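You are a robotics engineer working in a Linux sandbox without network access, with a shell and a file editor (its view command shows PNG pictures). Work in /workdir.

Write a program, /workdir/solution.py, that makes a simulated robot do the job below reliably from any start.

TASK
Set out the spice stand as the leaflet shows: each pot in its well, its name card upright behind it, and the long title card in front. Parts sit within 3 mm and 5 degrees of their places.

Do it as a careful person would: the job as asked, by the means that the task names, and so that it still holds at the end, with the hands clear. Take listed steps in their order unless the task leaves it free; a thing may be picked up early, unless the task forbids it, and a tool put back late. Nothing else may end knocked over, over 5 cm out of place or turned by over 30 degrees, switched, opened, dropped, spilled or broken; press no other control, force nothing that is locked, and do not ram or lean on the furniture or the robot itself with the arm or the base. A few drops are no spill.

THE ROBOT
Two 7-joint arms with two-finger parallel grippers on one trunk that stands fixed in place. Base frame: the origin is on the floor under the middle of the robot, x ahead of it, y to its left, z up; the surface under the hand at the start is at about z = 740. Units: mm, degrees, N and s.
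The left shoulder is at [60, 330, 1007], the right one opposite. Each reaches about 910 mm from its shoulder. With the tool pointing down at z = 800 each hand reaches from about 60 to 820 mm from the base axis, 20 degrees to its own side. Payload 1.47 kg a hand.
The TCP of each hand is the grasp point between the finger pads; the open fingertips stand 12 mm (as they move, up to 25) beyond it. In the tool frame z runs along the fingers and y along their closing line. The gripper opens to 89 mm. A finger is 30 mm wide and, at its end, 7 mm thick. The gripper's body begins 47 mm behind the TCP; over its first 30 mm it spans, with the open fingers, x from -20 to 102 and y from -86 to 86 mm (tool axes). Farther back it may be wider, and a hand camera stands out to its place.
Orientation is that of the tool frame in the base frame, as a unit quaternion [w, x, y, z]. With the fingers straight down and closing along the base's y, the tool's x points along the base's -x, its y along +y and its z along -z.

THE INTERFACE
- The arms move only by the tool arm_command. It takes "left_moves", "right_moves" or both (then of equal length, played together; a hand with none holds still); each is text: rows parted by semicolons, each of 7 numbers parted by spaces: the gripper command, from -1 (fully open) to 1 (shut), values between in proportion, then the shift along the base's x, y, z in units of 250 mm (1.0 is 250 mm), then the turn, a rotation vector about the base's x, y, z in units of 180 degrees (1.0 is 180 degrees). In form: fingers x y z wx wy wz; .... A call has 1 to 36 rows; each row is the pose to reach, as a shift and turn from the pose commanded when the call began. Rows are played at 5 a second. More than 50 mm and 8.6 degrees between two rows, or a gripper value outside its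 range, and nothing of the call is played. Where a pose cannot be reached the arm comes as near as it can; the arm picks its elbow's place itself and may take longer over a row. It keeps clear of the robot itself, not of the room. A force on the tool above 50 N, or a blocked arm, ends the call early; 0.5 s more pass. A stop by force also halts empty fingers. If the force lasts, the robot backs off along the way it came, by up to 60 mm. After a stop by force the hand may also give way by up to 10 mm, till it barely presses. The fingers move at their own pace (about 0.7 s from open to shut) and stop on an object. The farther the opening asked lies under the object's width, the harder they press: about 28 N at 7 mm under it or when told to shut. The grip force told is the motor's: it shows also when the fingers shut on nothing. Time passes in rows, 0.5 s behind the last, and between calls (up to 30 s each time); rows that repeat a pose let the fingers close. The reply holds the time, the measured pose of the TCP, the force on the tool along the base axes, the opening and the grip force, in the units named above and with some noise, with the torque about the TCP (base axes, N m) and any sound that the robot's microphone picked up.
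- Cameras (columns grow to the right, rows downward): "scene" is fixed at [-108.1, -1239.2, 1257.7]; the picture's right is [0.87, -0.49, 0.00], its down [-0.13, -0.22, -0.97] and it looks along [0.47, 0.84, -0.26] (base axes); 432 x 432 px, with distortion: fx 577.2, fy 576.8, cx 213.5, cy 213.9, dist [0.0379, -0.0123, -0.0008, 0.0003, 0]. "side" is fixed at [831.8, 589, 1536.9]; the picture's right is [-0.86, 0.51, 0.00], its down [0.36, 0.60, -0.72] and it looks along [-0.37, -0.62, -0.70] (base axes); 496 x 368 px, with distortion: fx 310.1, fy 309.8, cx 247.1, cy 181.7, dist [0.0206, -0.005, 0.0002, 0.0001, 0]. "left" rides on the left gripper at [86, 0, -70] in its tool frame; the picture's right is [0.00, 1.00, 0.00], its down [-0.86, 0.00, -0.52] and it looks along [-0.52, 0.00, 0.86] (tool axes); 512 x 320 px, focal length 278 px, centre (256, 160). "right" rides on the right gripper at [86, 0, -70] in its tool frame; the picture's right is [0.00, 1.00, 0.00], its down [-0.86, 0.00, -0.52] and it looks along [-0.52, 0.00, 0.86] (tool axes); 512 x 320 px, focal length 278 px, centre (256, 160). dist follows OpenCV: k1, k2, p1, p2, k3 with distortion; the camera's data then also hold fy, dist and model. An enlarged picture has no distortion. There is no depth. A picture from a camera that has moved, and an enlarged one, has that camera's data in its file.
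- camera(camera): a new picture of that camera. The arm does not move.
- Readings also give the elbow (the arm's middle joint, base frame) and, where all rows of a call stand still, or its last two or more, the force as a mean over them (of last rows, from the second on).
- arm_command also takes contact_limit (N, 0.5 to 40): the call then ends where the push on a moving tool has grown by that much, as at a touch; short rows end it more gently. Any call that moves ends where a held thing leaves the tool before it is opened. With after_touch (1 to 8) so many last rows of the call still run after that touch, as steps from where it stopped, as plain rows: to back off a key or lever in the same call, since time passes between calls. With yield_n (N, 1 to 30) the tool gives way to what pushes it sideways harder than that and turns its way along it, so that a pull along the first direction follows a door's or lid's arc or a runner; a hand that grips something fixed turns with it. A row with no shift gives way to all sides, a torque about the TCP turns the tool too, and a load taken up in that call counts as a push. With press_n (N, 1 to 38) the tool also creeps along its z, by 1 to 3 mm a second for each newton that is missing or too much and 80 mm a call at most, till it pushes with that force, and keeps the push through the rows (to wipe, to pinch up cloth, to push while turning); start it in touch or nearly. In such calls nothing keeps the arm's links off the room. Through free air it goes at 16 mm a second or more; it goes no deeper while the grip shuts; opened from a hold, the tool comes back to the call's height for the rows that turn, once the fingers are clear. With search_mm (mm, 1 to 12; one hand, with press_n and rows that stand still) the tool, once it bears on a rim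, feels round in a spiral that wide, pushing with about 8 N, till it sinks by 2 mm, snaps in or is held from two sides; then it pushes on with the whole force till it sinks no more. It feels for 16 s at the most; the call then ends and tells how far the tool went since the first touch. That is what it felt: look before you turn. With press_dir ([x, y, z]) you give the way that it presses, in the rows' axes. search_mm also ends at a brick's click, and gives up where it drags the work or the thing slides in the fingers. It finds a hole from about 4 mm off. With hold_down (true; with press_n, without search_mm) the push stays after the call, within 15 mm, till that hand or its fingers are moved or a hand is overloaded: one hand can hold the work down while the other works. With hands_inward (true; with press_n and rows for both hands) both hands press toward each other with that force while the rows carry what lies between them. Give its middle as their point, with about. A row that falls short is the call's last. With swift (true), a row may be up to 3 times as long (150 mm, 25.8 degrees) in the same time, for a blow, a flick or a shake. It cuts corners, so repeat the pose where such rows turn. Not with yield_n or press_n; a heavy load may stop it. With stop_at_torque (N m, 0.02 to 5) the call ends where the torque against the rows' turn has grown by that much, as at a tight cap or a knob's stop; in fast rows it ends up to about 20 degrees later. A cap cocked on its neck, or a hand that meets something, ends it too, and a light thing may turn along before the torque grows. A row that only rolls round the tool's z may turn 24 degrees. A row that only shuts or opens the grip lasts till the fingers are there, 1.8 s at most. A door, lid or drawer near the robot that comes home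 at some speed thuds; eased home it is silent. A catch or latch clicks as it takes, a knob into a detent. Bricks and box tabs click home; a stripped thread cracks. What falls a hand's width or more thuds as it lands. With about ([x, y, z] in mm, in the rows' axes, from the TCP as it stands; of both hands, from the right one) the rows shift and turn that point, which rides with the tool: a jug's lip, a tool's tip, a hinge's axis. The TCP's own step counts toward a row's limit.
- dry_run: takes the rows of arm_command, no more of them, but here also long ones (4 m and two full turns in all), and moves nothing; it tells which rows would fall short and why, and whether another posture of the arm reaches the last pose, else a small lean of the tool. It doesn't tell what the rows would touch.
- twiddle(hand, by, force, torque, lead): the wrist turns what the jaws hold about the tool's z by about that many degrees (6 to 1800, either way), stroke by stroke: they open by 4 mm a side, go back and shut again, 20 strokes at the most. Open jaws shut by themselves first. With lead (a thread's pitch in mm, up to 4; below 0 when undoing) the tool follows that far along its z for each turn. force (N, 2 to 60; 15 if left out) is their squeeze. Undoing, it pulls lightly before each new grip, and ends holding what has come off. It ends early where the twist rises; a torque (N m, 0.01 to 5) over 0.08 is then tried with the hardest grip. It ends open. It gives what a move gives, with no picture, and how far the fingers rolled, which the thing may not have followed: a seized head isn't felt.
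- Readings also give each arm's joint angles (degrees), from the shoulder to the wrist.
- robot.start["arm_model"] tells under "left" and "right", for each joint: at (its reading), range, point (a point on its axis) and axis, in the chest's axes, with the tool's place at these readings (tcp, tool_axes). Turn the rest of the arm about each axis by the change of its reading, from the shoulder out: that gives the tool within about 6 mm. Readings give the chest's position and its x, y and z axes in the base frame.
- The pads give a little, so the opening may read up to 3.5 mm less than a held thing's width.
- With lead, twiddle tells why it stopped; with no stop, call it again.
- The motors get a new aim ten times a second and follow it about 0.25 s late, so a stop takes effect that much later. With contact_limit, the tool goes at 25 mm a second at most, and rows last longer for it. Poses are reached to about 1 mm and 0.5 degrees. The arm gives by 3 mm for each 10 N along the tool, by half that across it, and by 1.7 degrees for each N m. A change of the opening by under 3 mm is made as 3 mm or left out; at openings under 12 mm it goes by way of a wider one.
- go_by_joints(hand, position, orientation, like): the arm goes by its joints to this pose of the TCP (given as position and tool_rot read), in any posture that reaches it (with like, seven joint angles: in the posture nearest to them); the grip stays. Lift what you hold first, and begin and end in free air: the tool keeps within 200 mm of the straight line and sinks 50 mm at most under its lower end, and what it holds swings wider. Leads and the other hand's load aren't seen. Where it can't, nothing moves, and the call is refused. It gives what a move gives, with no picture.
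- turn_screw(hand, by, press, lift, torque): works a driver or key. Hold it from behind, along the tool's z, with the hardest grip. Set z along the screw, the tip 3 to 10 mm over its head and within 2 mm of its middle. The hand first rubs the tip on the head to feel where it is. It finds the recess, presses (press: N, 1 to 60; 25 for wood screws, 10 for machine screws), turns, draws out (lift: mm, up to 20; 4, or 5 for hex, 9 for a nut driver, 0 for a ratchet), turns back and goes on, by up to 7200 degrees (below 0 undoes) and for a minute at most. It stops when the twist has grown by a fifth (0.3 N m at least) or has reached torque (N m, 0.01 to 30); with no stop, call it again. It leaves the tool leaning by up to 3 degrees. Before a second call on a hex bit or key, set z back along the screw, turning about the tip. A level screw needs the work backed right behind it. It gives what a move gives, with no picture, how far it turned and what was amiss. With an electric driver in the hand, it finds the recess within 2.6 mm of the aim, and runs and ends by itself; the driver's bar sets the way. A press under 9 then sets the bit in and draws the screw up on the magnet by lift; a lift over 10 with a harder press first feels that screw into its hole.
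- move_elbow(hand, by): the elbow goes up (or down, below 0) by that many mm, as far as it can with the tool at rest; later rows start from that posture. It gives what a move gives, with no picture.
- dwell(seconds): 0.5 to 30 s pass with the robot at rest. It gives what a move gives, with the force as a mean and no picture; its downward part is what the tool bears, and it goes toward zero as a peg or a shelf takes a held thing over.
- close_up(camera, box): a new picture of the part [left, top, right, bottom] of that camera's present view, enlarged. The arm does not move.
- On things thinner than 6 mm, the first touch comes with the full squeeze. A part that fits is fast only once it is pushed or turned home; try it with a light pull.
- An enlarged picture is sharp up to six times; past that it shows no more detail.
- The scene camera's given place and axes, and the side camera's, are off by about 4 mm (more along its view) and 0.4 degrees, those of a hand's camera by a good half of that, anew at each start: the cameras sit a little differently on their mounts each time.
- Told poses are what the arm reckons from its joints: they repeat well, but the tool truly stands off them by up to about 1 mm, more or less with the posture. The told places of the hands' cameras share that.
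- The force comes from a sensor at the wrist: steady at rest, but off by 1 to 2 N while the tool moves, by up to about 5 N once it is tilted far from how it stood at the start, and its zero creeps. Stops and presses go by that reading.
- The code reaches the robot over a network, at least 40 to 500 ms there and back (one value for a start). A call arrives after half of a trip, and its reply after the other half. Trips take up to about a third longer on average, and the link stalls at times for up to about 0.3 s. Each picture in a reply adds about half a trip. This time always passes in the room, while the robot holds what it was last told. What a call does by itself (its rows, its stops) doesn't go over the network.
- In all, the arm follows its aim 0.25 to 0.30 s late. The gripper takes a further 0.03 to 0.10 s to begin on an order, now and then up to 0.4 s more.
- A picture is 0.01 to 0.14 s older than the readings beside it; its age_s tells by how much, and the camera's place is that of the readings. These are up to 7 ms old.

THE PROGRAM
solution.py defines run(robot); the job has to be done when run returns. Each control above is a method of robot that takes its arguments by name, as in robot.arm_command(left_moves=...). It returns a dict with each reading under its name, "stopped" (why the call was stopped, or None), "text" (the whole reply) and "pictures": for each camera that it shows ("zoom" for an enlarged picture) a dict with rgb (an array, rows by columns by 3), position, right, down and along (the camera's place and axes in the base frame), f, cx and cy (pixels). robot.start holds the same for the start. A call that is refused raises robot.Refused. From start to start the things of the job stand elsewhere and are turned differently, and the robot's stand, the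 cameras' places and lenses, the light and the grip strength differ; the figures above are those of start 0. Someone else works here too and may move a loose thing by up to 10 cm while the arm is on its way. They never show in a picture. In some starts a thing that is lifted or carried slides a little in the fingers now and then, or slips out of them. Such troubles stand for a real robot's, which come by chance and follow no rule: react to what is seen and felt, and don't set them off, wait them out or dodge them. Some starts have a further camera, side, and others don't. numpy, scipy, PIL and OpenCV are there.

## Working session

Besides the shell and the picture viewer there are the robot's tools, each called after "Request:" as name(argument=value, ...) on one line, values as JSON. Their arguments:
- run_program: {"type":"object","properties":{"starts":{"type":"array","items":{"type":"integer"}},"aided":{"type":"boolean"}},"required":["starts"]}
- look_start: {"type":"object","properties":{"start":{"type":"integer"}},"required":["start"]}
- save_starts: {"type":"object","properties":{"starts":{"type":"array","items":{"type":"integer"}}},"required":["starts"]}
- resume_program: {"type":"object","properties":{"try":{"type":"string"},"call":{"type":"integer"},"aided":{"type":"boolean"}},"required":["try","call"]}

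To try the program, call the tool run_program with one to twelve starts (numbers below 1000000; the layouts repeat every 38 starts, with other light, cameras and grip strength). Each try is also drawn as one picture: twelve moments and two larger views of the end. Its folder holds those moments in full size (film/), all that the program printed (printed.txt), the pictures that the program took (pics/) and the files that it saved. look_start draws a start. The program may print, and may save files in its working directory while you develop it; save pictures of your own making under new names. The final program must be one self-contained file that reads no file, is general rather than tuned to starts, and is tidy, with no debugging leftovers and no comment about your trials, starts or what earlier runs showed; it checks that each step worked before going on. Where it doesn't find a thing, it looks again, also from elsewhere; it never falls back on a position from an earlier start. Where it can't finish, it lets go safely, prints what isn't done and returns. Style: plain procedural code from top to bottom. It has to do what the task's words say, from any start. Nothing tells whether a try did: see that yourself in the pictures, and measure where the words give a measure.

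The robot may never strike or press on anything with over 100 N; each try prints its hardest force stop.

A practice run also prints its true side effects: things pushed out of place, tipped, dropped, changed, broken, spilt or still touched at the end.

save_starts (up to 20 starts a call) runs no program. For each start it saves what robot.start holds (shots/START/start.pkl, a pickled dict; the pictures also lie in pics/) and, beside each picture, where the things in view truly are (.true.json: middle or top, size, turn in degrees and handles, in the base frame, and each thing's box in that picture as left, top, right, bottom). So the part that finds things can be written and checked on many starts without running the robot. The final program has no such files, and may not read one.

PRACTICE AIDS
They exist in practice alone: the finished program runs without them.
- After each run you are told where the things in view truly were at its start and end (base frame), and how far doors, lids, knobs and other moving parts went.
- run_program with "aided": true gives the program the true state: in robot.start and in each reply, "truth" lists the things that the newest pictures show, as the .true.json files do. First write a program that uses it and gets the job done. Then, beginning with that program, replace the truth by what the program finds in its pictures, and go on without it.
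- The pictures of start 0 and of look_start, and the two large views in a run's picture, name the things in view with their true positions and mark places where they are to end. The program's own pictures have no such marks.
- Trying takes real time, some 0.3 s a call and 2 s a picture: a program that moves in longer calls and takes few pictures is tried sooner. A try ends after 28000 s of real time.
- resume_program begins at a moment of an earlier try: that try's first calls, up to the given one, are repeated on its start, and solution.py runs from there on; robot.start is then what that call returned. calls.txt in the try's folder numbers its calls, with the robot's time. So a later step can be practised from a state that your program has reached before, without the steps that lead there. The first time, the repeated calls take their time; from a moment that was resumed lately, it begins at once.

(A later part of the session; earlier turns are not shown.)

```bash
cd /workdir && ls && wc -l src/* && cat build.sh && cat src/a_model.py
```

```text
__pycache__
build.sh
cols.pkl
core.py
dims.py
dv.py
e1.py
e10.py
e11.py
e12.py
e13.py
e14.py
e15.py
e2.py
e3.py
e4.py
e5.py
e6.py
e7.py
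e8.py
e9.py
ed.py
efit.py
exp.py
kin.py
lib0.py
lib1.py
mk6.sh
mont.py
p1.py
p2.py
p3.py
p4.py
pics
prog.py
rect.py
runs
shots
solution.py
src
src_v1
src_v2
start0
t1.py
t10.py
t11.py
t12.py
t13.py
t14.py
t2.py
t3.py
t4.py
t5.py
t6.py
t7.py
t8.py
t9.py
tools_truth.py
v
x1.py
x10.py
x2.py
x3.py
x4.py
x5.py
x6.py
x7.py
x8.py
x9.py
  198 src/a_model.py
  221 src/b_vision.py
  217 src/c_motion.py
  194 src/d_find.py
  561 src/e_work.py
   91 src/z_dev.py
 1482 total
#!/bin/bash
cd /workdir; cat src/[a-e]_*.py > core.py
if [ "$1" = final ]; then cp core.py solution.py; else cat core.py src/z_dev.py > solution.py; fi
python3 -m py_compile solution.py && wc -l solution.py
"""Set out the spice stand as its leaflet shows.

The left hand sets the pots. The right hand sets the cards while the left
hand's camera watches them. Poses are 4 x 4 matrices in the base frame, in mm.
"""
import itertools

import cv2
import numpy as np
from numpy.linalg import inv, norm
from scipy.optimize import least_squares, linear_sum_assignment
from scipy.spatial.transform import Rotation

# ------------------------------------------------------------------ the job

# The leaflet's rows, from left to right as seen from the stand's front.
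BACK_ROW = ("salt", "pepper", "sumac")
FRONT_ROW = ("paprika", "turmeric", "oregano")
COLOURS = {"salt": (180, 175, 170), "pepper": (62, 60, 58), "sumac": (105, 65, 115),
           "paprika": (155, 62, 55), "turmeric": (175, 142, 55), "oregano": (78, 118, 68),
           "title": (55, 90, 135), "wood": (170, 125, 80)}
POTS = [spice + " pot" for spice in BACK_ROW + FRONT_ROW]
CARDS = [spice + " card" for spice in BACK_ROW + FRONT_ROW] + ["title card"]
STEPS = POTS[:3] + CARDS[:3] + POTS[3:] + CARDS[3:]

# A thing's frame: origin under its middle, x to the right, y to the back, z up.
TABLE = 740.0
BOARD = 12.0
TIERS = ((-96, -74, 19), (-74, 11, 30), (11, 96, 56))  # front, back, height
WELLS = [(x, y, z) for y, z in ((42, 56), (-43, 30)) for x in (-74, 0, 74)]
SLOTS = [(x, y + 39, z) for x, y, z in WELLS] + [(0, -87, 19)]
RACK_SLOTS = [(x, y, 24) for y in (80, 0) for x in (-72, 0, 72)] + [(0, -80, 24)]
DEPTH = 13.0  # of wells and slots
POT_RADIUS, POT_HEIGHT = 22.5, 38.0
CARD_SIZE = {name: (150, 38) if name == "title card" else (50, 66) for name in CARDS}
CARD_THICKNESS = 2.3

SHOULDER = {"left": np.array([60.0, 330.0, 1007.0]), "right": np.array([60.0, -330.0, 1007.0])}
FULLY_OPEN = 88.8

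ROBOT = {}    # the robot and its last readings
AIM = {}      # the pose that each hand was last sent to
OPENING = {}  # the opening that each hand was last asked for
MOUNT = {}    # how each hand's camera truly sits, from where it is said to
POSE = {}     # where each thing was last seen
CARRIER = {}  # what a thing rides on: the stand, the rack or a hand
LOST = {}     # where each missing part was last


class Trouble(Exception):
    """A step did not go as it should."""


# ----------------------------------------------------------------- geometry

def at(x=0.0, y=0.0, z=0.0, rx=0.0, ry=0.0, rz=0.0):
    """A pose from a shift and a rotation vector in degrees."""
    pose = np.eye(4)
    pose[:3, :3] = cv2.Rodrigues(np.radians([float(rx), ry, rz]))[0]
    pose[:3, 3] = x, y, z
    return pose


def parts(pose):
    """The six numbers from which at() makes this pose."""
    return np.r_[pose[:3, 3], Rotation.from_matrix(pose[:3, :3]).as_rotvec(degrees=True)]


def heading(vector):
    return np.degrees(np.arctan2(vector[1], vector[0]))


def placed(pose, points):
    return np.asarray(points, float) @ pose[:3, :3].T + pose[:3, 3]


def placed_edges(pose, edges):
    return np.c_[placed(pose, edges[:, :3]), edges[:, 3:] @ pose[:3, :3].T]


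def line(a, b, spacing=3.0):
    """Edge samples (point, tangent) between two corners."""
    a, b = np.array(a, float), np.array(b, float)
    length = norm(b - a)
    steps = np.linspace(1.2, length - 1.2, max(3, int(length / spacing)))
    return np.c_[a + np.outer(steps / length, b - a), np.tile((b - a) / length, (len(steps), 1))]


def rectangle(x, y, z, half_x, half_y, spacing=3.0):
    corners = [(x + i * half_x, y + j * half_y, z) for i, j in ((-1, -1), (1, -1), (1, 1), (-1, 1))]
    return np.vstack([line(corners[k - 1], corners[k], spacing) for k in range(4)])


def circle(x, y, z, radius, count=40):
    c, s = np.cos(np.arange(count) * 2 * np.pi / count), np.sin(np.arange(count) * 2 * np.pi / count)
    return np.c_[x + radius * c, y + radius * s, z + 0 * c, -s, c, 0 * c]


def block(xs, ys, zs, turn=0.0):
    """A box, as its pose and half sizes, from its limits."""
    limits = np.array([xs, ys, zs], float)
    return at(rz=turn) @ at(*limits.mean(1)), np.abs(np.diff(limits)[:, 0]) / 2


def build_shapes():
    """The edges that each thing shows, and the boxes that it fills."""
    edges, boxes = {}, {}
    stand = [line((-111, 96, 56), (111, 96, 56), 4)]
    for front, back, z in TIERS:
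        stand += [line((-111, front, z), (111, front, z), 4)]
        stand += [line((x, front, z), (x, back, z)) for x in (-111, 111)]
    for x, y, z in WELLS:
        stand += [circle(x, y, z, 25.5), circle(x, y, z - 2, 23.5)]
    stand += [rectangle(*slot, CARD_SIZE[name][0] / 2 + 1.3, 3.2) for slot, name in zip(SLOTS, CARDS)]
    edges["stand"] = np.vstack(stand)
    boxes["stand"] = [block((-111, 111), (front, back), (0, z)) for front, back, z in TIERS]

    rack = [rectangle(0, y, 24, 108, 9) for y in (-80, 0, 80)] + [rectangle(0, 0, BOARD, 110, 120, 6)]
    rack += [rectangle(*slot, CARD_SIZE[name][0] / 2 + 1.3, 3) for slot, name in zip(RACK_SLOTS, CARDS)]
    edges["rack"] = np.vstack(rack)
    boxes["rack"] = [block((-110, 110), (-120, 120), (0, BOARD))]
    boxes["rack"] += [block((-108, 108), (y - 9, y + 9), (BOARD, 24)) for y in (-80, 0, 80)]

    edges["pot board"] = rectangle(0, 0, BOARD, 85, 120)
    boxes["pot board"] = [block((-85, 85), (-120, 120), (0, BOARD))]

    for name in POTS:
        edges[name] = np.vstack([circle(0, 0, POT_HEIGHT - 1, POT_RADIUS), circle(0, 0, POT_HEIGHT, 19.5),
                                 circle(0, 0, 1.7, POT_RADIUS)])
        boxes[name] = [block((-21.5, 21.5), (-5.8, 5.8), (0, POT_HEIGHT), turn) for turn in range(0, 180, 30)]
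    for name, (length, height) in CARD_SIZE.items():
        faces = [rectangle(0, height / 2, z * CARD_THICKNESS / 2, length / 2, height / 2, 2) for z in (-1, 1)]
        edges[name] = placed_edges(at(rx=90), np.vstack(faces))
        boxes[name] = [block((-length / 2, length / 2), (-CARD_THICKNESS / 2, CARD_THICKNESS / 2), (0, height))]
    return edges, boxes


EDGES, BOXES = build_shapes()
SEAT = {name: at(x, y, z - DEPTH) for name, (x, y, z) in zip(POTS + CARDS, WELLS + SLOTS)}
DOWN = at(ry=180)
MIDDLE = at(z=POT_HEIGHT / 2)  # of a pot
TABLE_TOP = block((0, 1200), (-900, 900), (0, TABLE))


def fingertip(width):
    """How far the fingertips stand beyond the TCP at this opening."""
    return np.interp(width, (30, 45, 62, 75, FULLY_OPEN), (24.4, 23.3, 21, 17.5, 12))


def hand_boxes(width):
    """The fingers, the gripper's body, the wrist and the camera, in the tool frame."""
    tip, gap = fingertip(width), width / 2
    boxes = []
    for side in (-1, 1):
        boxes += [block((-15, 15), (side * gap, side * (gap + 7)), (tip - 42, tip)),
                  block((-15, 15), (side * gap, side * (gap + 13)), (tip - 42, tip - 9)),
                  block((-15, 15), (side * gap, side * (gap + 20)), (-47, tip - 42)),
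                  block((-12, 12), (side * gap, side * (55 + 0.7 * gap)), (-77, tip - 58))]
    return boxes + [block((-20, 20), (-55, 55), (-77, -47)), block((-42, 42), (-55, 55), (-290, -77)),
                    block((42, 102), (-24, 24), (-110, -47))]


def things(*leave_out):
    """The boxes of all known things, in the base frame."""
    return [(POSE[name] @ pose, half) for name in BOXES if name in POSE and name not in leave_out
            for pose, half in BOXES[name]]


def in_boxes(points, boxes):
    """The points in each box's own frame, and the boxes' half sizes."""
    poses, halves = (np.array(column) for column in zip(*boxes))
    return (np.atleast_2d(points) - poses[:, None, :3, 3]) @ poses[:, :3, :3], halves[:, None]


def hidden(points, eye, boxes, margin):
    """Which points have a box between them and the eye."""
    start, half = in_boxes(points, boxes)
    ray = in_boxes(eye, boxes)[0] - start + 1e-9
    a, b = (-half - margin - start) / ray, (half + margin - start) / ray
    enter, leave = np.minimum(a, b).max(2).clip(0), np.maximum(a, b).min(2)
    return ((enter < leave) & (leave < 1)).any(0)


def skin(boxes, spacing=9.0):
    """Points along the edges of the boxes."""
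    points = []
    for pose, half in boxes:
        axes = [np.linspace(-h, h, min(12, 2 + int(2 * h / spacing))) for h in half]
        grid = np.array(list(itertools.product(*axes)))
        points.append(placed(pose, grid[(np.abs(grid) > half - 1e-6).sum(1) >= 2]))
    return np.vstack(points)


def clearance(points, boxes):
    """The least distance from the points to the boxes; negative inside one."""
    local, half = in_boxes(points, boxes)
    outside = np.abs(local) - half
    return (norm(outside.clip(0), axis=2) + outside.max(2).clip(None, 0)).min()
```

```bash
cd /workdir && cat src/b_vision.py
```

```text
# ------------------------------------------------------------------- vision

FLAT = (9, 9, 0, 0, 0, 5)  # spreads for a thing that stands on the table
UPRIGHT = (9, 9, 0, 0, 0, 0)  # the same for a round one
TUMBLED = (12, 12, 12, 15, 15, 0)  # for a round one that may lie in any way
OVERTURNED = at(z=POT_HEIGHT, rx=180)
SURE = 0.62  # the least agreement at which a thing counts as seen


def make_view(picture, hand, hands):
    """A picture with its camera's pose; hands are the boxes that may block it."""
    u, _, v = np.linalg.svd(np.array([picture["right"], picture["down"], picture["along"]]).T)
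    pose = at(*picture["position"])
    pose[:3, :3] = u @ v
    image = cv2.GaussianBlur(np.log(np.asarray(picture["rgb"], np.float32) + 25), (0, 0), 0.8)
    return {"hand": hand, "pose": pose, "image": image, "hands": hands, "f": picture["f"],
            "centre": np.array([picture["cx"], picture["cy"]]), "size": np.array(image.shape[1::-1])}


def camera_pose(view):
    return view["pose"] @ MOUNT[view["hand"]]


def pixels(view, camera, points):
    local = (points - camera[:3, 3]) @ camera[:3, :3]
    return local[..., :2] / local[..., 2:].clip(1) * view["f"] + view["centre"]


def sample(view, spots):
    spots = (spots - 0.5).clip(-9, 9999).astype(np.float32)
    return cv2.remap(view["image"], spots[..., 0], spots[..., 1], cv2.INTER_LINEAR,
                     borderMode=cv2.BORDER_REPLICATE)


def in_sight(view, name, pose, points):
    """Which of a thing's points (in its own frame) the view shows."""
    camera = camera_pose(view)
    points, eye = placed(pose, points), camera[:3, 3]
    spots = pixels(view, camera, points)
    seen = (spots > 4).all(1) & (spots < view["size"] - 4).all(1)
    toward = (eye - points) / norm(eye - points, axis=1)[:, None]
    own = [(pose @ box, half) for box, half in BOXES[name]]
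    seen &= ~hidden(points + toward * (4.5 if name == "stand" else 0.3), eye, own, -0.05)
    return seen & ~hidden(points + toward * 3, eye, things(name) + view["hands"], 0.8)


def outline(view, name, pose):
    """The thing's edges that the view shows; for a pot, with the two flanks of its wall."""
    edges = EDGES[name]
    if name in POTS:
        eye = placed(inv(pose), camera_pose(view)[:3, 3])
        span = np.degrees(np.arccos(POT_RADIUS / max(POT_RADIUS, norm(eye[:2]))))
        flank = line((POT_RADIUS, 0, 2), (POT_RADIUS, 0, POT_HEIGHT - 1), 4 / max(0.01, norm(eye[:2]) / norm(eye)))
        edges = np.vstack([edges] + [placed_edges(at(rz=heading(eye) + turn), flank) for turn in (-span, span)])
    return edges[in_sight(view, name, pose, edges[:, :3])]


def projected(view, camera, pose, edges):
    """Where edge samples fall in the picture, and their normals there."""
    edges = placed_edges(pose, edges)
    spots = pixels(view, camera, edges[:, :3])
    along = pixels(view, camera, edges[:, :3] + 0.1 * edges[:, 3:]) - spots
    return spots, along[:, ::-1] * (1, -1) / (norm(along, axis=1)[:, None] + 1e-9)


def nearest_edges(view, spots, normals, radius):
    """The offset along each normal to a near, clear edge, and that edge's strength."""
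    steps = np.arange(-radius - 1.5, radius + 1.51, 0.5)
    across = spots[:, None] + steps[:, None] * normals[:, None]
    along = normals[:, None, ::-1] * (1, -1)
    profile = sum(sample(view, across + k * along) for k in (-1.5, 0, 1.5)) / 3
    slope = norm(profile[:, 2:] - profile[:, :-2], axis=2)
    before, here, after, steps = slope[:, :-2], slope[:, 1:-1], slope[:, 2:], steps[2:-2]
    merit = (here >= before) * (here > after) * here.clip(0, 0.15) * np.exp(-(steps / radius) ** 2)
    best = np.arange(len(spots)), merit.argmax(1)
    bend = np.minimum(before - 2 * here + after, -1e-9)[best]
    offset = steps[best[1]] + (0.25 * (before - after)[best] / bend).clip(-0.5, 0.5)
    return offset, here[best] * (merit[best] > 0)


def agreement(view, camera, pose, edges):
    """How well the picture bears out these edges: near 0 by chance, at most 1."""
    spots, normals = projected(view, camera, pose, edges)
    steps = 0.7 * np.stack([normals, normals[:, ::-1] * (1, -1)], 1)
    change = ((sample(view, spots[:, None] + steps) - sample(view, spots[:, None] - steps)) ** 2).sum(2)
    return float(np.mean((change[:, 0] - change[:, 1]) / (change.sum(1) + 0.04 ** 2)))


def fit(view, name, guess, spreads, play=2.5):
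    """The thing's pose fitted to the picture's edges, and its agreement.

    spreads tell how far the guess may be off along and about its own axes.
    """
    camera, free = camera_pose(view), np.flatnonzero(spreads)
    prior, values = np.array(spreads, float)[free] ** -2, np.zeros(6)
    for stage, share in enumerate((1, 0.8, 0.6, 0.4, 0.25, 0, 0)):
        pose = guess @ at(*values)
        if stage in (0, 3):
            edges = outline(view, name, pose)
        if len(edges) < 20:
            return guess, 0.0
        radius = max(2.0, share * play * view["f"] / norm(pose[:3, 3] - camera[:3, 3]))
        spots, normals = projected(view, camera, pose, edges)
        offsets, strengths = nearest_edges(view, spots, normals, radius)
        weights = (strengths / 0.1).clip(0, 1) * (strengths > 0.015)
        nudged = [pixels(view, camera, placed(guess @ at(*(values + 1e-3 * unit)), edges[:, :3]))
                  for unit in np.eye(6)[free]]
        slopes, step = ((np.array(nudged) - spots) * normals).sum(2) / 1e-3, np.zeros(len(free))
        for _ in range(6):
            weighted = slopes * weights / (1 + ((step @ slopes - offsets) / (radius / 4)) ** 2)
            step = np.linalg.solve(weighted @ slopes.T + np.diag(prior), weighted @ offsets - prior * values[free])
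        values[free] += step
    return guess @ at(*values), agreement(view, camera, guess @ at(*values), edges)


def sweep(view, pose, edges, reach, turns, count=1, cell=1.5):
    """The best matches of the edges when slid in the pose's x-y plane and turned about its z."""
    size = cv2.getOptimalDFTSize(int(2 * (reach + norm(edges[:, :2], axis=1).max()) / cell) + 8)
    x, y = np.meshgrid(*[(np.arange(size) - size // 2) * cell] * 2)
    levels, fields = np.round(edges[:, 2], 1), {}
    for z in np.unique(levels):
        spots = pixels(view, camera_pose(view), placed(pose, np.stack([x, y, z + 0 * x], -1)))
        plan = cv2.GaussianBlur(sample(view, spots), (0, 0), 0.7)
        down, across = np.gradient(plan, axis=(0, 1))
        field = ((across + 1j * down) ** 2).sum(2)
        inside = (spots > 3).all(2) & (spots < view["size"] - 3).all(2)
        fields[z] = np.fft.fft2((inside * field / (np.abs(field) + 0.025 ** 2)).astype(np.complex64))
    best, best_turn = np.full(x.shape, -np.inf), np.zeros(x.shape)
    for turn in turns:
        turned, total = placed_edges(at(rz=turn), edges), 0
        cells = np.round(turned[:, :2] / cell).astype(int)
        for z, field in fields.items():
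            stamp, on = np.zeros(x.shape, np.complex64), levels == z
            np.add.at(stamp, (cells[on, 1], cells[on, 0]), -(turned[on, 3] + 1j * turned[on, 4]) ** 2)
            total = total + field * np.fft.fft2(stamp).conj()
        score = np.fft.ifft2(total).real
        best_turn[score > best] = turn
        best = np.maximum(best, score)
    best[np.hypot(x, y) > reach] = -np.inf
    found = []
    for _ in range(count):
        peak = np.unravel_index(best.argmax(), best.shape)
        found.append(pose @ at(x[peak], y[peak], rz=best_turn[peak]))
        best[np.hypot(x - x[peak], y - y[peak]) < min(12, reach / 4)] = -np.inf
    return found


def best_fit(view, name, guesses, spreads, play=2.5):
    return max((fit(view, name, guess, spreads, play) for guess in guesses), key=lambda result: result[1])


def fit_in_slot(view, name, slot):
    """A card that stands in this slot, upright or leaning, and its agreement."""
    return best_fit(view, name, [slot @ at(rx=lean) for lean in (0, -6, 6)], (1.2, 0.5, 0.7, 1.5, 0.7, 0.2))


def leans(pose):
    return abs(pose[2, 1]) > np.sin(np.radians(2.2))


def colour_misfit(view, name, pose):
    """How far the colour of a pot or card at this pose is from each spice's; None if unseen."""
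    if name in POTS:
        points = np.vstack([circle(0, 0, POT_HEIGHT, 20.7), circle(0, 0, 28, POT_RADIUS)])[:, :3]
    else:
        points = np.vstack([EDGES[name][:, :3] * (k, 1, k) + (0, 0, (1 - k) * 0.6 * CARD_SIZE[name][1])
                            for k in (0.88, 0.7)])
    points = points[in_sight(view, name, pose, points)]
    if len(points) < 10:
        return None
    seen = np.median(sample(view, pixels(view, camera_pose(view), placed(pose, points))[None])[0], axis=0)
    differences = {spice: seen - np.log(np.add(rgb, 25)) for spice, rgb in COLOURS.items()}
    return {spice: norm(d - 0.8 * d.mean()) for spice, d in differences.items()}


def has_colour(view, name, pose):
    misfit = colour_misfit(view, name, pose)
    return misfit is not None and misfit[name.split()[0]] < min(misfit.values()) + 0.12


def blobs(view, name, around, reach, count):
    """Points, level with a given one, before what has a pot's size and this one's colour."""
    camera = camera_pose(view)
    x, y = (grid.ravel() for grid in np.meshgrid(*[np.arange(-reach, reach + 1, 4)] * 2))
    centres = around + np.c_[x, y, 0 * x]
    across = np.cross(centres - camera[:3, 3], camera[:3, 0])
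    axes = np.stack([across, np.cross(centres - camera[:3, 3], across)], 1)
    spokes = circle(0, 0, 0, 1, 16)[:, :2] @ (axes / norm(axes, axis=2, keepdims=True))
    spots = [pixels(view, camera, centres[:, None] + radius * spokes) for radius in (7, 13, *range(16, 35, 3))]
    rings = np.array([sample(view, ring) for ring in spots])
    bounded = (norm(np.diff(rings[2:], axis=0), axis=3).max(0) / 0.2).clip(0, 1).mean(1)
    difference = rings[:2] - np.log(np.add(COLOURS[name.split()[0]], 25))
    misfit = norm(difference - 0.8 * difference.mean(3, keepdims=True), axis=3).clip(0.1, 0.5).mean((0, 2))
    score = np.where(((spots[1] > 0) & (spots[1] < view["size"])).all((1, 2)), bounded - 3 * misfit, -9)
    for _ in range(count):
        best = centres[score.argmax()]
        score[norm(centres - best, axis=1) < 30] = -9
        yield best


def fit_tumbled(view, name, centre):
    """A pot in any attitude about this point, and its agreement. Its shut end is the plain one."""
    eye, guesses = camera_pose(view)[:3, 3], []
    x, y, z = eye - centre
    facing = at(*eye, rz=heading((x, y))) @ at(ry=heading((z, np.hypot(x, y))))
    for distance, tilt in itertools.product(norm(eye - centre) + np.arange(-44, 45, 22), range(6, 180, 12)):
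        plane, attitude = facing @ at(z=-distance), at(ry=tilt) @ inv(MIDDLE)
        edges = placed_edges(attitude, outline(view, name, plane @ attitude))
        edges[:, :2] *= distance / (distance - edges[:, 2:3])
        edges[:, 2::3] = 0
        guesses += [pose @ attitude for pose in sweep(view, plane, edges, 26, range(0, 360, 10), 1, 2)] if len(edges) else []
    pose, _ = best_fit(view, name, guesses or [at(*centre)], TUMBLED)
    if placed(inv(pose), eye)[2] < POT_HEIGHT / 2:
        pose = pose @ OVERTURNED
    end = np.vstack([circle(0, 0, POT_HEIGHT, radius) for radius in (4, 10, 14, 17)])[:, :3]
    shades = sample(view, pixels(view, camera_pose(view), placed(pose, end))[None])[0].mean(1)
    mottle = np.median(np.abs(shades - end @ np.linalg.lstsq(end, shades, rcond=None)[0]))
    ray, pose = placed(pose, (0, 0, POT_HEIGHT)) - eye, pose @ OVERTURNED if mottle < 0.03 else pose
    return best_fit(view, name, [at(*share * ray) @ pose for share in (0, -0.06, -0.12, 0.06, 0.12)], TUMBLED)
```

```bash
cd /workdir && cat src/c_motion.py
```

```text
# ------------------------------------------------------------------- motion

def other(hand):
    return "left" if hand == "right" else "right"


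def nearer_hand(point):
    return "left" if point[1] > -60 else "right"


def tool(hand):
    """The measured pose of a hand's TCP."""
    w, x, y, z = ROBOT["readings"][hand + "_tool_rot"]
    pose = at(*ROBOT["readings"][hand + "_position"])
    pose[:3, :3] = Rotation.from_quat([x, y, z, w]).as_matrix()
    return pose


def width(hand):
    return ROBOT["readings"][hand + "_width"]


def solid(hand):
    return [(tool(hand) @ pose, half) for pose, half in hand_boxes(width(hand))]


def load(hand):
    return [name for name, carrier in CARRIER.items() if carrier == hand]


def holds(hand, name):
    """Whether the part keeps the fingers apart."""
    return width(hand) > (35 if name in POTS else CARD_THICKNESS / 2)


def lose(name):
    CARRIER.pop(name, None)
    LOST[name] = POSE.pop(name, LOST.get(name))


def carry_along(carrier, old, new):
    for name in load(carrier):
        POSE[name] = new @ inv(old) @ POSE[name]


def from_shoulder(hand, pose):
    """From the shoulder to the wrist, in the base frame and in the tool's."""
    span = pose[:3, 3] - 247 * pose[:3, 2] - SHOULDER[hand]
    return span, span @ pose[:3, :3]


def slack(hand, pose):
    """How far the arm is from full stretch."""
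    x, y, z = from_shoulder(hand, pose)[1]
    return 648.8 - np.hypot(z, np.hypot(x, y) - 76)


def roll(hand, pose):
    """The last joint's angle; it cannot pass 0 = 360, where the camera faces the shoulder."""
    return heading(from_shoulder(hand, pose)[1] * (-1, -1, 1)) % 360


def bend(hand, pose):
    """About how far the tool is bent off the forearm, with the elbow up."""
    x, y, z = span = from_shoulder(hand, pose)[0]
    droop = np.degrees(np.arccos(np.clip((norm(span) ** 2 + 34400) / (702 * norm(span)), -1, 1)))
    forearm = at(rz=heading((x, y))) @ at(ry=droop - heading((np.hypot(x, y), z)))
    return np.degrees(np.arccos(np.clip(forearm[:3, 0] @ pose[:3, 2], -1, 1)))


def strain(hand, pose):
    """A cost for poses that are hard on the arm, or that bring its camera near what stands behind the work."""
    spare, turn = slack(hand, pose), 180 - abs(roll(hand, pose) - 180)
    cost = max(0, 32 - spare) ** 2 / 12 + 20 * max(0, 4 - spare) + max(0, 35 - turn) ** 2 / 10
    cost += max(0, 50 - bend(hand, pose)) ** 2 / 10
    return cost + 30 * max(0, pose[0, 0] - 0.3) * (pose[0, 3] > 520)


def eased(hand, pose):
    """The pose, leaned outward as far as is needed to reach it with ease."""
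    x, y, _ = pose[:3, 3] - SHOULDER[hand]
    for lean in range(30):
        leaned = at(*pose[:3, 3], *np.array([y, -x, 0]) * lean / np.hypot(x, y)) @ at(*-pose[:3, 3]) @ pose
        if slack(hand, leaned) >= 14:
            break
    return leaned


def path(hand, start, goal, step):
    """Poses along the straight way to the goal, turning the way that the last joint allows."""
    axis = np.cross(start[:3, 2], goal[:3, 2])
    swing = axis / (norm(axis) + 1e-12) * np.degrees(np.arctan2(norm(axis), start[:3, 2] @ goal[:3, 2]))
    twist = heading((inv(at(0, 0, 0, *swing) @ start) @ goal)[:, 0])
    first = roll(hand, start)
    measured = 180 + ROBOT["readings"][hand + "_joint angles"][6] * (1 if hand == "left" else -1)
    if abs(measured - first) > 330:
        first += 360 * np.sign(measured - first)
    wanted = first - roll(hand, goal) + heading(from_shoulder(hand, start)[0]) - heading(from_shoulder(hand, goal)[0])
    twist += 360 * round((wanted - twist) / 360)
    shift = goal[:3, 3] - start[:3, 3]
    count = int(np.ceil(max(1, norm(shift) / step, (abs(twist) + norm(swing)) / min(8, step / 3))))
    return [at(*(start[:3, 3] + k * shift), *k * swing) @ at(*-start[:3, 3]) @ start @ at(rz=k * twist)
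            for k in np.arange(1, count + 1) / count]


def move(hand, *goals, opening=None, step=35, still=1, limit=None):
    """Go straight from goal to goal. With a force limit, returns whether the hand touched."""
    OPENING[hand] = OPENING[hand] if opening is None else opening
    poses, fingers = [], np.clip(1 - 2 * OPENING[hand] / FULLY_OPEN, -1, 1)
    for start, goal in zip((AIM[hand],) + goals, goals):
        poses += poses[-1:] + path(hand, start, goal, step)
    poses += (poses[-1:] or [AIM[hand]]) * still
    while poses:
        now, poses, before = poses[:30], poses[30:], tool(hand)
        rows = [np.r_[fingers, (pose - AIM[hand])[:3, 3] / 250, parts(pose @ inv(AIM[hand]))[3:] / 180] for pose in now]
        arguments = {hand + "_moves": ";".join(" ".join("%.6f" % value for value in row) for row in rows)}
        if limit:
            arguments["contact_limit"] = limit
        ROBOT["readings"] = ROBOT["robot"].arm_command(**arguments)
        carry_along(hand, before, tool(hand))
        stopped, miss = ROBOT["readings"]["stopped"], parts(inv(now[-1]) @ tool(hand))
        for name in load(hand):
            if not holds(hand, name):
                AIM[hand] = tool(hand)
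                lose(name)
                raise Trouble("the %s slipped out of the fingers" % name)
        AIM[hand] = now[-1]
        if stopped or (not limit and (norm(miss[:3]) > 1.8 or norm(miss[3:]) > 1.2)):
            AIM[hand] = tool(hand)
        elif still > 1 and not poses and not limit:  # keeps the tally of aims from drifting off
            AIM[hand] = now[-1] @ at(*0.2 * miss)
        if stopped and limit:
            return True
        if stopped or norm(miss[:3]) > (18 if limit else 8) or norm(miss[3:]) > 4:
            AIM[hand] = tool(hand)
            raise Trouble("the %s arm was stopped: %s" % (hand, stopped or "it fell short"))
    return False


def set_fingers(hand, opening):
    move(hand, opening=opening, still=3)


def raised(pose, by):
    return at(z=by) @ pose


def backed(pose, by):
    """A hand's pose drawn upward as steeply as it can be with each finger kept in its own plane."""
    up = np.array([0, 0, 1]) - pose[2, 1] * pose[:3, 1]
    return at(*by * up / norm(up)) @ pose


def travel(hand, goal, opening=None, still=3):
    """Go to the goal, over everything that stands between, and no higher than that."""
    if abs(ROBOT["readings"][hand + "_joint angles"][0]) > 100:
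        park(hand)
    start, widest = AIM[hand], max(width(hand), opening or 0)
    points = skin(hand_boxes(widest) + [(inv(tool(hand)) @ POSE[name] @ pose, half)
                                        for name in load(hand) for pose, half in BOXES[name]])
    obstacles = things(*load(hand)) + [TABLE_TOP]
    if norm(parts(inv(start) @ goal)) < 1.5 and opening in (None, OPENING[hand]):
        return
    for height in np.arange(min(start[2, 3], goal[2, 3]), 1200, 4):
        first, last = (eased(hand, raised(pose, max(0, height - pose[2, 3]))) for pose in (start, goal))
        if all(clearance(placed(pose, points), obstacles) > 9 for pose in [first] + path(hand, first, last, 15)):
            break
    if first[2, 3] > start[2, 3] + 1:
        move(hand, first, step=20, still=0)
    move(hand, last, opening=opening, step=25 if load(hand) else 40, still=still if last[2, 3] < goal[2, 3] + 1 else 0)
    if not np.allclose(last, goal, atol=0.01):
        move(hand, goal, step=15, still=still)


def park(hand):
    """Put a hand out of the way, with its arm's joints unwound."""
    side = 1 if hand == "left" else -1
    goal = at(560, 480 * side, 1020, rz=75 * side) @ DOWN
    natural = np.array([-17, 12, 0, 88, 0, 80, (roll(hand, goal) - 180) * side])
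    if norm((AIM[hand] - goal)[:3, 3]) < 5:
        return
    if AIM[hand][2, 3] < 950:
        move(hand, eased(hand, raised(AIM[hand], 955 - AIM[hand][2, 3])), step=20, still=0)
    x, y, z, w = Rotation.from_matrix(goal[:3, :3]).as_quat().tolist()
    before = tool(hand)
    try:
        ROBOT["readings"] = ROBOT["robot"].go_by_joints(hand=hand, position=goal[:3, 3].tolist(),
                                                        orientation=[w, x, y, z], like=natural.tolist())
    except ROBOT["robot"].Refused:
        return move(hand, goal)
    carry_along(hand, before, tool(hand))
    AIM[hand] = goal if norm((tool(hand) - goal)[:3, 3]) < 5 else tool(hand)


def viewpoint(hand, target, bearing, slant, distance):
    """A hand's pose, in easy reach, whose camera has the target in view above the fingertips."""
    pose = at(*target, rz=bearing) @ at(ry=-slant) @ at(z=distance, ry=21) @ DOWN @ at(-86, 0, 70)
    x, y, _ = target - SHOULDER[hand]
    for lean in range(0, 50, 2):
        leaned = at(*target, *np.array([y, -x, 0]) * lean / np.hypot(x, y)) @ at(*-target) @ pose
        if slack(hand, leaned) > 30:
            break
    return leaned


def take_view(hand, point=None, span=None):
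    """A new picture of a hand's camera; with a point, enlarged to span mm around it."""
    blockers = solid("left") + solid("right")
    if point is None:
        return make_view(ROBOT["robot"].camera(camera=hand)["pictures"][hand], hand, blockers)
    local = placed(inv(tool(hand) @ at(86, 0, -70) @ at(ry=-31.2) @ at(rz=90)), point)
    size = np.array([8, 5]) * int(np.clip(span * 278 / local[2] / 8, 12, 64))
    corner = (local[:2] / local[2] * 278 + (256, 160) - size / 2).clip(0, (512, 320) - size).astype(int)
    reply = ROBOT["robot"].close_up(camera=hand, box=[*corner.tolist(), *(corner + size).tolist()])
    return make_view(reply["pictures"]["zoom"], hand, blockers)
```

```bash
cd /workdir && cat src/d_find.py
```

```text
# ----------------------------------------------------------- finding things

def note(name, pose):
    """Record where a thing is, with all that rides on it."""
    carry_along(name, POSE.get(name, pose), pose)
    POSE[name] = pose


def overviews(hand, around, shifts=((0, 0), (0, 130), (0, -130), (-130, 0), (60, 0))):
    """Views of the table, first at a spot and then about it, each with the place that it shows."""
    for dx, dy in shifts:
        park(other(hand))
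        spot = at(around[0] + dx, around[1] + dy, TABLE)
        bearings = np.arange(0, 70, 5) * (1 if hand == "left" else -1)
        poses = [viewpoint(hand, spot[:3, 3], bearing, 33, 400) for bearing in bearings]
        travel(hand, next((pose for pose in poses if strain(hand, pose) < 3), poses[-1]),
               None if load(hand) else FULLY_OPEN)
        yield take_view(hand), spot


def follow(view, name, reach=10, least=SURE):
    """Find the stand or a board again near where it was; returns whether it is there."""
    guesses = [POSE[name]] + sweep(view, POSE[name], EDGES[name], reach, (-2, 0, 2))
    pose, quality = best_fit(view, name, guesses, FLAT)
    if quality > least:
        note(name, pose)
    return quality > least


def find_stand(hand, around):
    for view, spot in overviews(hand, around):
        pose, quality = best_fit(view, "stand", sweep(view, spot, EDGES["stand"], 220, range(0, 360, 2), 3, 2), FLAT)
        if quality > 0.75 or (quality > SURE and load("stand")):
            if "stand" not in POSE or norm((pose - POSE["stand"])[:2, 3]) > 15:
                ROBOT["home"] = pose
            note("stand", pose)
            return view
    raise Trouble("the stand was not found")


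def calibrate(hand, around):
    """Find the stand, and from three sides of it how the hand's camera sits on its mount."""
    side = 1 if hand == "left" else -1
    for _ in range(3):
        views = [find_stand(hand, around)]
        stand = POSE["stand"]
        for bearing in (80 * side, -95 * side):
            travel(hand, viewpoint(hand, placed(stand, (0, 0, 35)), bearing, 21, 240))
            views.append(take_view(hand))
        seen = [best_fit(view, "stand", sweep(view, stand, EDGES["stand"], 16, (-1, 0, 1), 2), (9, 9, 5, 1, 1, 3))
                for view in views]

        def misfit(values):
            truly = inv(stand @ at(values[6], values[7], rz=values[8]))
            each = [parts(truly @ view["pose"] @ at(*values[:6]) @ inv(camera_pose(view)) @ pose)
                    for view, (pose, _) in zip(views, seen)]
            return np.r_[(each / np.repeat((0.4, 0.1), 3)).ravel(), values[:6] / np.repeat((2.5, 0.22), 3)]

        result = least_squares(misfit, np.zeros(9))
        if min(quality for _, quality in seen) > SURE and np.abs(result.fun).max() < 6:
            MOUNT[hand] = at(*result.x[:6])
            note("stand", stand @ at(result.x[6], result.x[7], rz=result.x[8]))
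            return
    raise Trouble("the views of the stand do not agree")


def floor_under(pose):
    """The height at which a pot would stand at this place."""
    if "pot board" not in POSE:
        return TABLE + BOARD
    boards = [(POSE[name] @ BOXES[name][0][0], BOXES[name][0][1]) for name in ("pot board", "rack") if name in POSE]
    return TABLE + BOARD * (clearance(np.r_[pose[:2, 3], TABLE + 1], boards) < 8)


def spot_pots(view, spot, names, reach):
    """Look for these pots standing on a board or on the table; returns the poses found."""
    rim, found, poses = EDGES[POTS[0]][EDGES[POTS[0]][:, 2] > 30], [], []
    known = {name: POSE.pop(name) for name in names if name in POSE}
    for height in (TABLE + BOARD, TABLE):
        for guess in sweep(view, at(spot[0, 3], spot[1, 3], height), rim, reach, [0], 14):
            if floor_under(guess) == height and clearance(placed(guess, (0, 0, 16)), things()) > 15:
                found.append(fit(view, names[0], guess, UPRIGHT))
    for pose, quality in sorted(found, key=lambda result: -result[1]):
        if quality > SURE and all(norm(pose[:2, 3] - kept[:2, 3]) > 40 for kept in poses):
            poses.append(pose)
    misfits = [colour_misfit(view, names[0], pose) for pose in poses]
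    POSE.update(known)
    costs = np.array([[misfit[name.split()[0]] - min(misfit.values()) if misfit else 1 for misfit in misfits]
                      for name in names])
    return {names[i]: poses[j] for i, j in zip(*linear_sum_assignment(costs)) if costs[i, j] < 0.12}


def find_pots(around):
    """Find the pots' board and all pots that are not yet in the stand; returns those not found."""
    missing = [name for name in POTS if name not in CARRIER]
    for view, spot in overviews("left", around):
        if "pot board" not in POSE or not follow(view, "pot board", least=0.4):
            last = POSE.pop("pot board", None)
            found = spot_pots(view, spot, missing, 260)
            POSE.update(found)
            middle = at(*np.mean([pose[:2, 3] for pose in found.values()], axis=0), TABLE) if found else spot
            guesses = sweep(view, middle, EDGES["pot board"], 110, np.arange(0, 180, 1.5), 3, 2)
            pose, quality = best_fit(view, "pot board", guesses, FLAT)
            if quality > 0.4 or last is not None:
                POSE["pot board"] = pose if quality > 0.4 else last
        found = spot_pots(view, spot, missing, 260)
        POSE.update(found)
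        missing = [name for name in missing if name not in found]
        if not missing:
            break
    return missing


def find_cards(around):
    """Find the rack, and which card stands in which of its slots."""
    for view, spot in overviews("right", around):
        waiting = [name for name in CARDS if CARRIER.get(name, "rack") == "rack"]
        slots = [at(x, y, BOARD) for x, y, _ in RACK_SLOTS]
        tops = [placed_edges(slot, EDGES[name][EDGES[name][:, 2] > CARD_SIZE[name][1] - 0.1])
                for slot, name in zip(slots, CARDS)]
        guess, = sweep(view, spot, np.vstack([EDGES["rack"]] + tops), 220, range(0, 360, 2), 1, 2)
        note("rack", guess)
        for name in waiting:
            if name not in POSE:
                POSE[name], CARRIER[name] = guess @ slots[CARDS.index(name)], "rack"
        if not follow(view, "rack"):
            continue
        for name in waiting:
            del POSE[name]
        costs = np.ones((len(waiting), len(slots)))
        for j, (slot, shape) in enumerate(zip(slots, CARDS)):
            misfit = colour_misfit(view, shape, POSE["rack"] @ slot)
            for i, name in enumerate(waiting):
                if misfit and CARD_SIZE[name] == CARD_SIZE[shape]:
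                    costs[i, j] = 0 if name == "title card" else misfit[name.split()[0]] - min(misfit.values())
        pairs = list(zip(*linear_sum_assignment(costs)))
        POSE.update({waiting[i]: POSE["rack"] @ slots[j] for i, j in pairs})
        if all(costs[pair] < 0.12 for pair in pairs):
            return
    raise Trouble("the cards were not all found in their rack")


def examine(name, pose):
    """Look closely at what may be a fallen pot, till two views agree; returns its pose, or None."""
    hand, rays, seen = nearer_hand(pose[:3, 3]), [], []
    park(other(hand))
    for _ in range(5):
        centre, options = (pose @ MIDDLE)[:3, 3], []
        for bearing, slant in itertools.product(range(-150, 151, 15), (20, 38)):
            goal = viewpoint(hand, centre, bearing, slant, 240)
            eye = placed(goal, (86, 0, -70))
            ray = (eye - centre) / norm(eye - centre)
            cost = strain(hand, goal) + 40 * abs(abs(ray @ pose[:3, 2]) - 0.7) + 20 * sum(ray @ r > 0.95 for r in rays)
            cost += 40 * hidden(centre + 25 * ray, eye, things(), 12)[0] + norm((goal - AIM[hand])[:3, 3]) / 40
            options.append((cost, goal, ray))
        _, goal, ray = min(options, key=lambda option: option[0])
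        travel(hand, goal, FULLY_OPEN)
        rays.append(ray)
        view = take_view(hand, centre, 190)
        fitted, quality = fit_tumbled(view, name, next(blobs(view, name, centre, 36, 1)))
        room = clearance((fitted @ MIDDLE)[:3, 3], things() + [(raised(TABLE_TOP[0], 14), TABLE_TOP[1])])
        if quality > SURE and room > 0 and has_colour(view, name, fitted):
            pose = fitted
            if any(norm((pose - last)[:3, 3]) < 7 and pose[:3, 2] @ last[:3, 2] > 0.97 for last in seen):
                return pose
            seen.append(pose)
        elif len(rays) >= 3 and not seen:
            break
    return None


def glimpses(name, around, shifts):
    """Poses at which the overviews show something like this pot."""
    for view, spot in overviews("left", around, shifts):
        found = [fit_tumbled(view, name, centre) for centre in blobs(view, name, placed(spot, (0, 0, 48)), 300, 3)]
        for pose, quality in sorted(found, key=lambda result: -result[1]):
            on_table = -20 < (pose @ MIDDLE)[2, 3] - TABLE < 130
            if on_table and quality > (0.5 if has_colour(view, name, pose) else 0.7):
                yield pose


def find_fallen(name):
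    """Find a pot wherever it has come to rest, and in whatever attitude."""
    x, y, z = LOST[name][:3, 3]
    for suspect in itertools.chain([LOST[name]] if z < TABLE + 50 else [],
                                   glimpses(name, (x, y), [(0, 0), (0, 120), (0, -120)]),
                                   [POSE["stand"] @ at(side, 130) for side in (-74, 0, 74)],
                                   glimpses(name, (0, y), itertools.product((420, 700), (0, 260, -260)))):
        pose = examine(name, suspect)
        if pose is not None:
            return pose
    raise Trouble("the %s was not found" % name)
```

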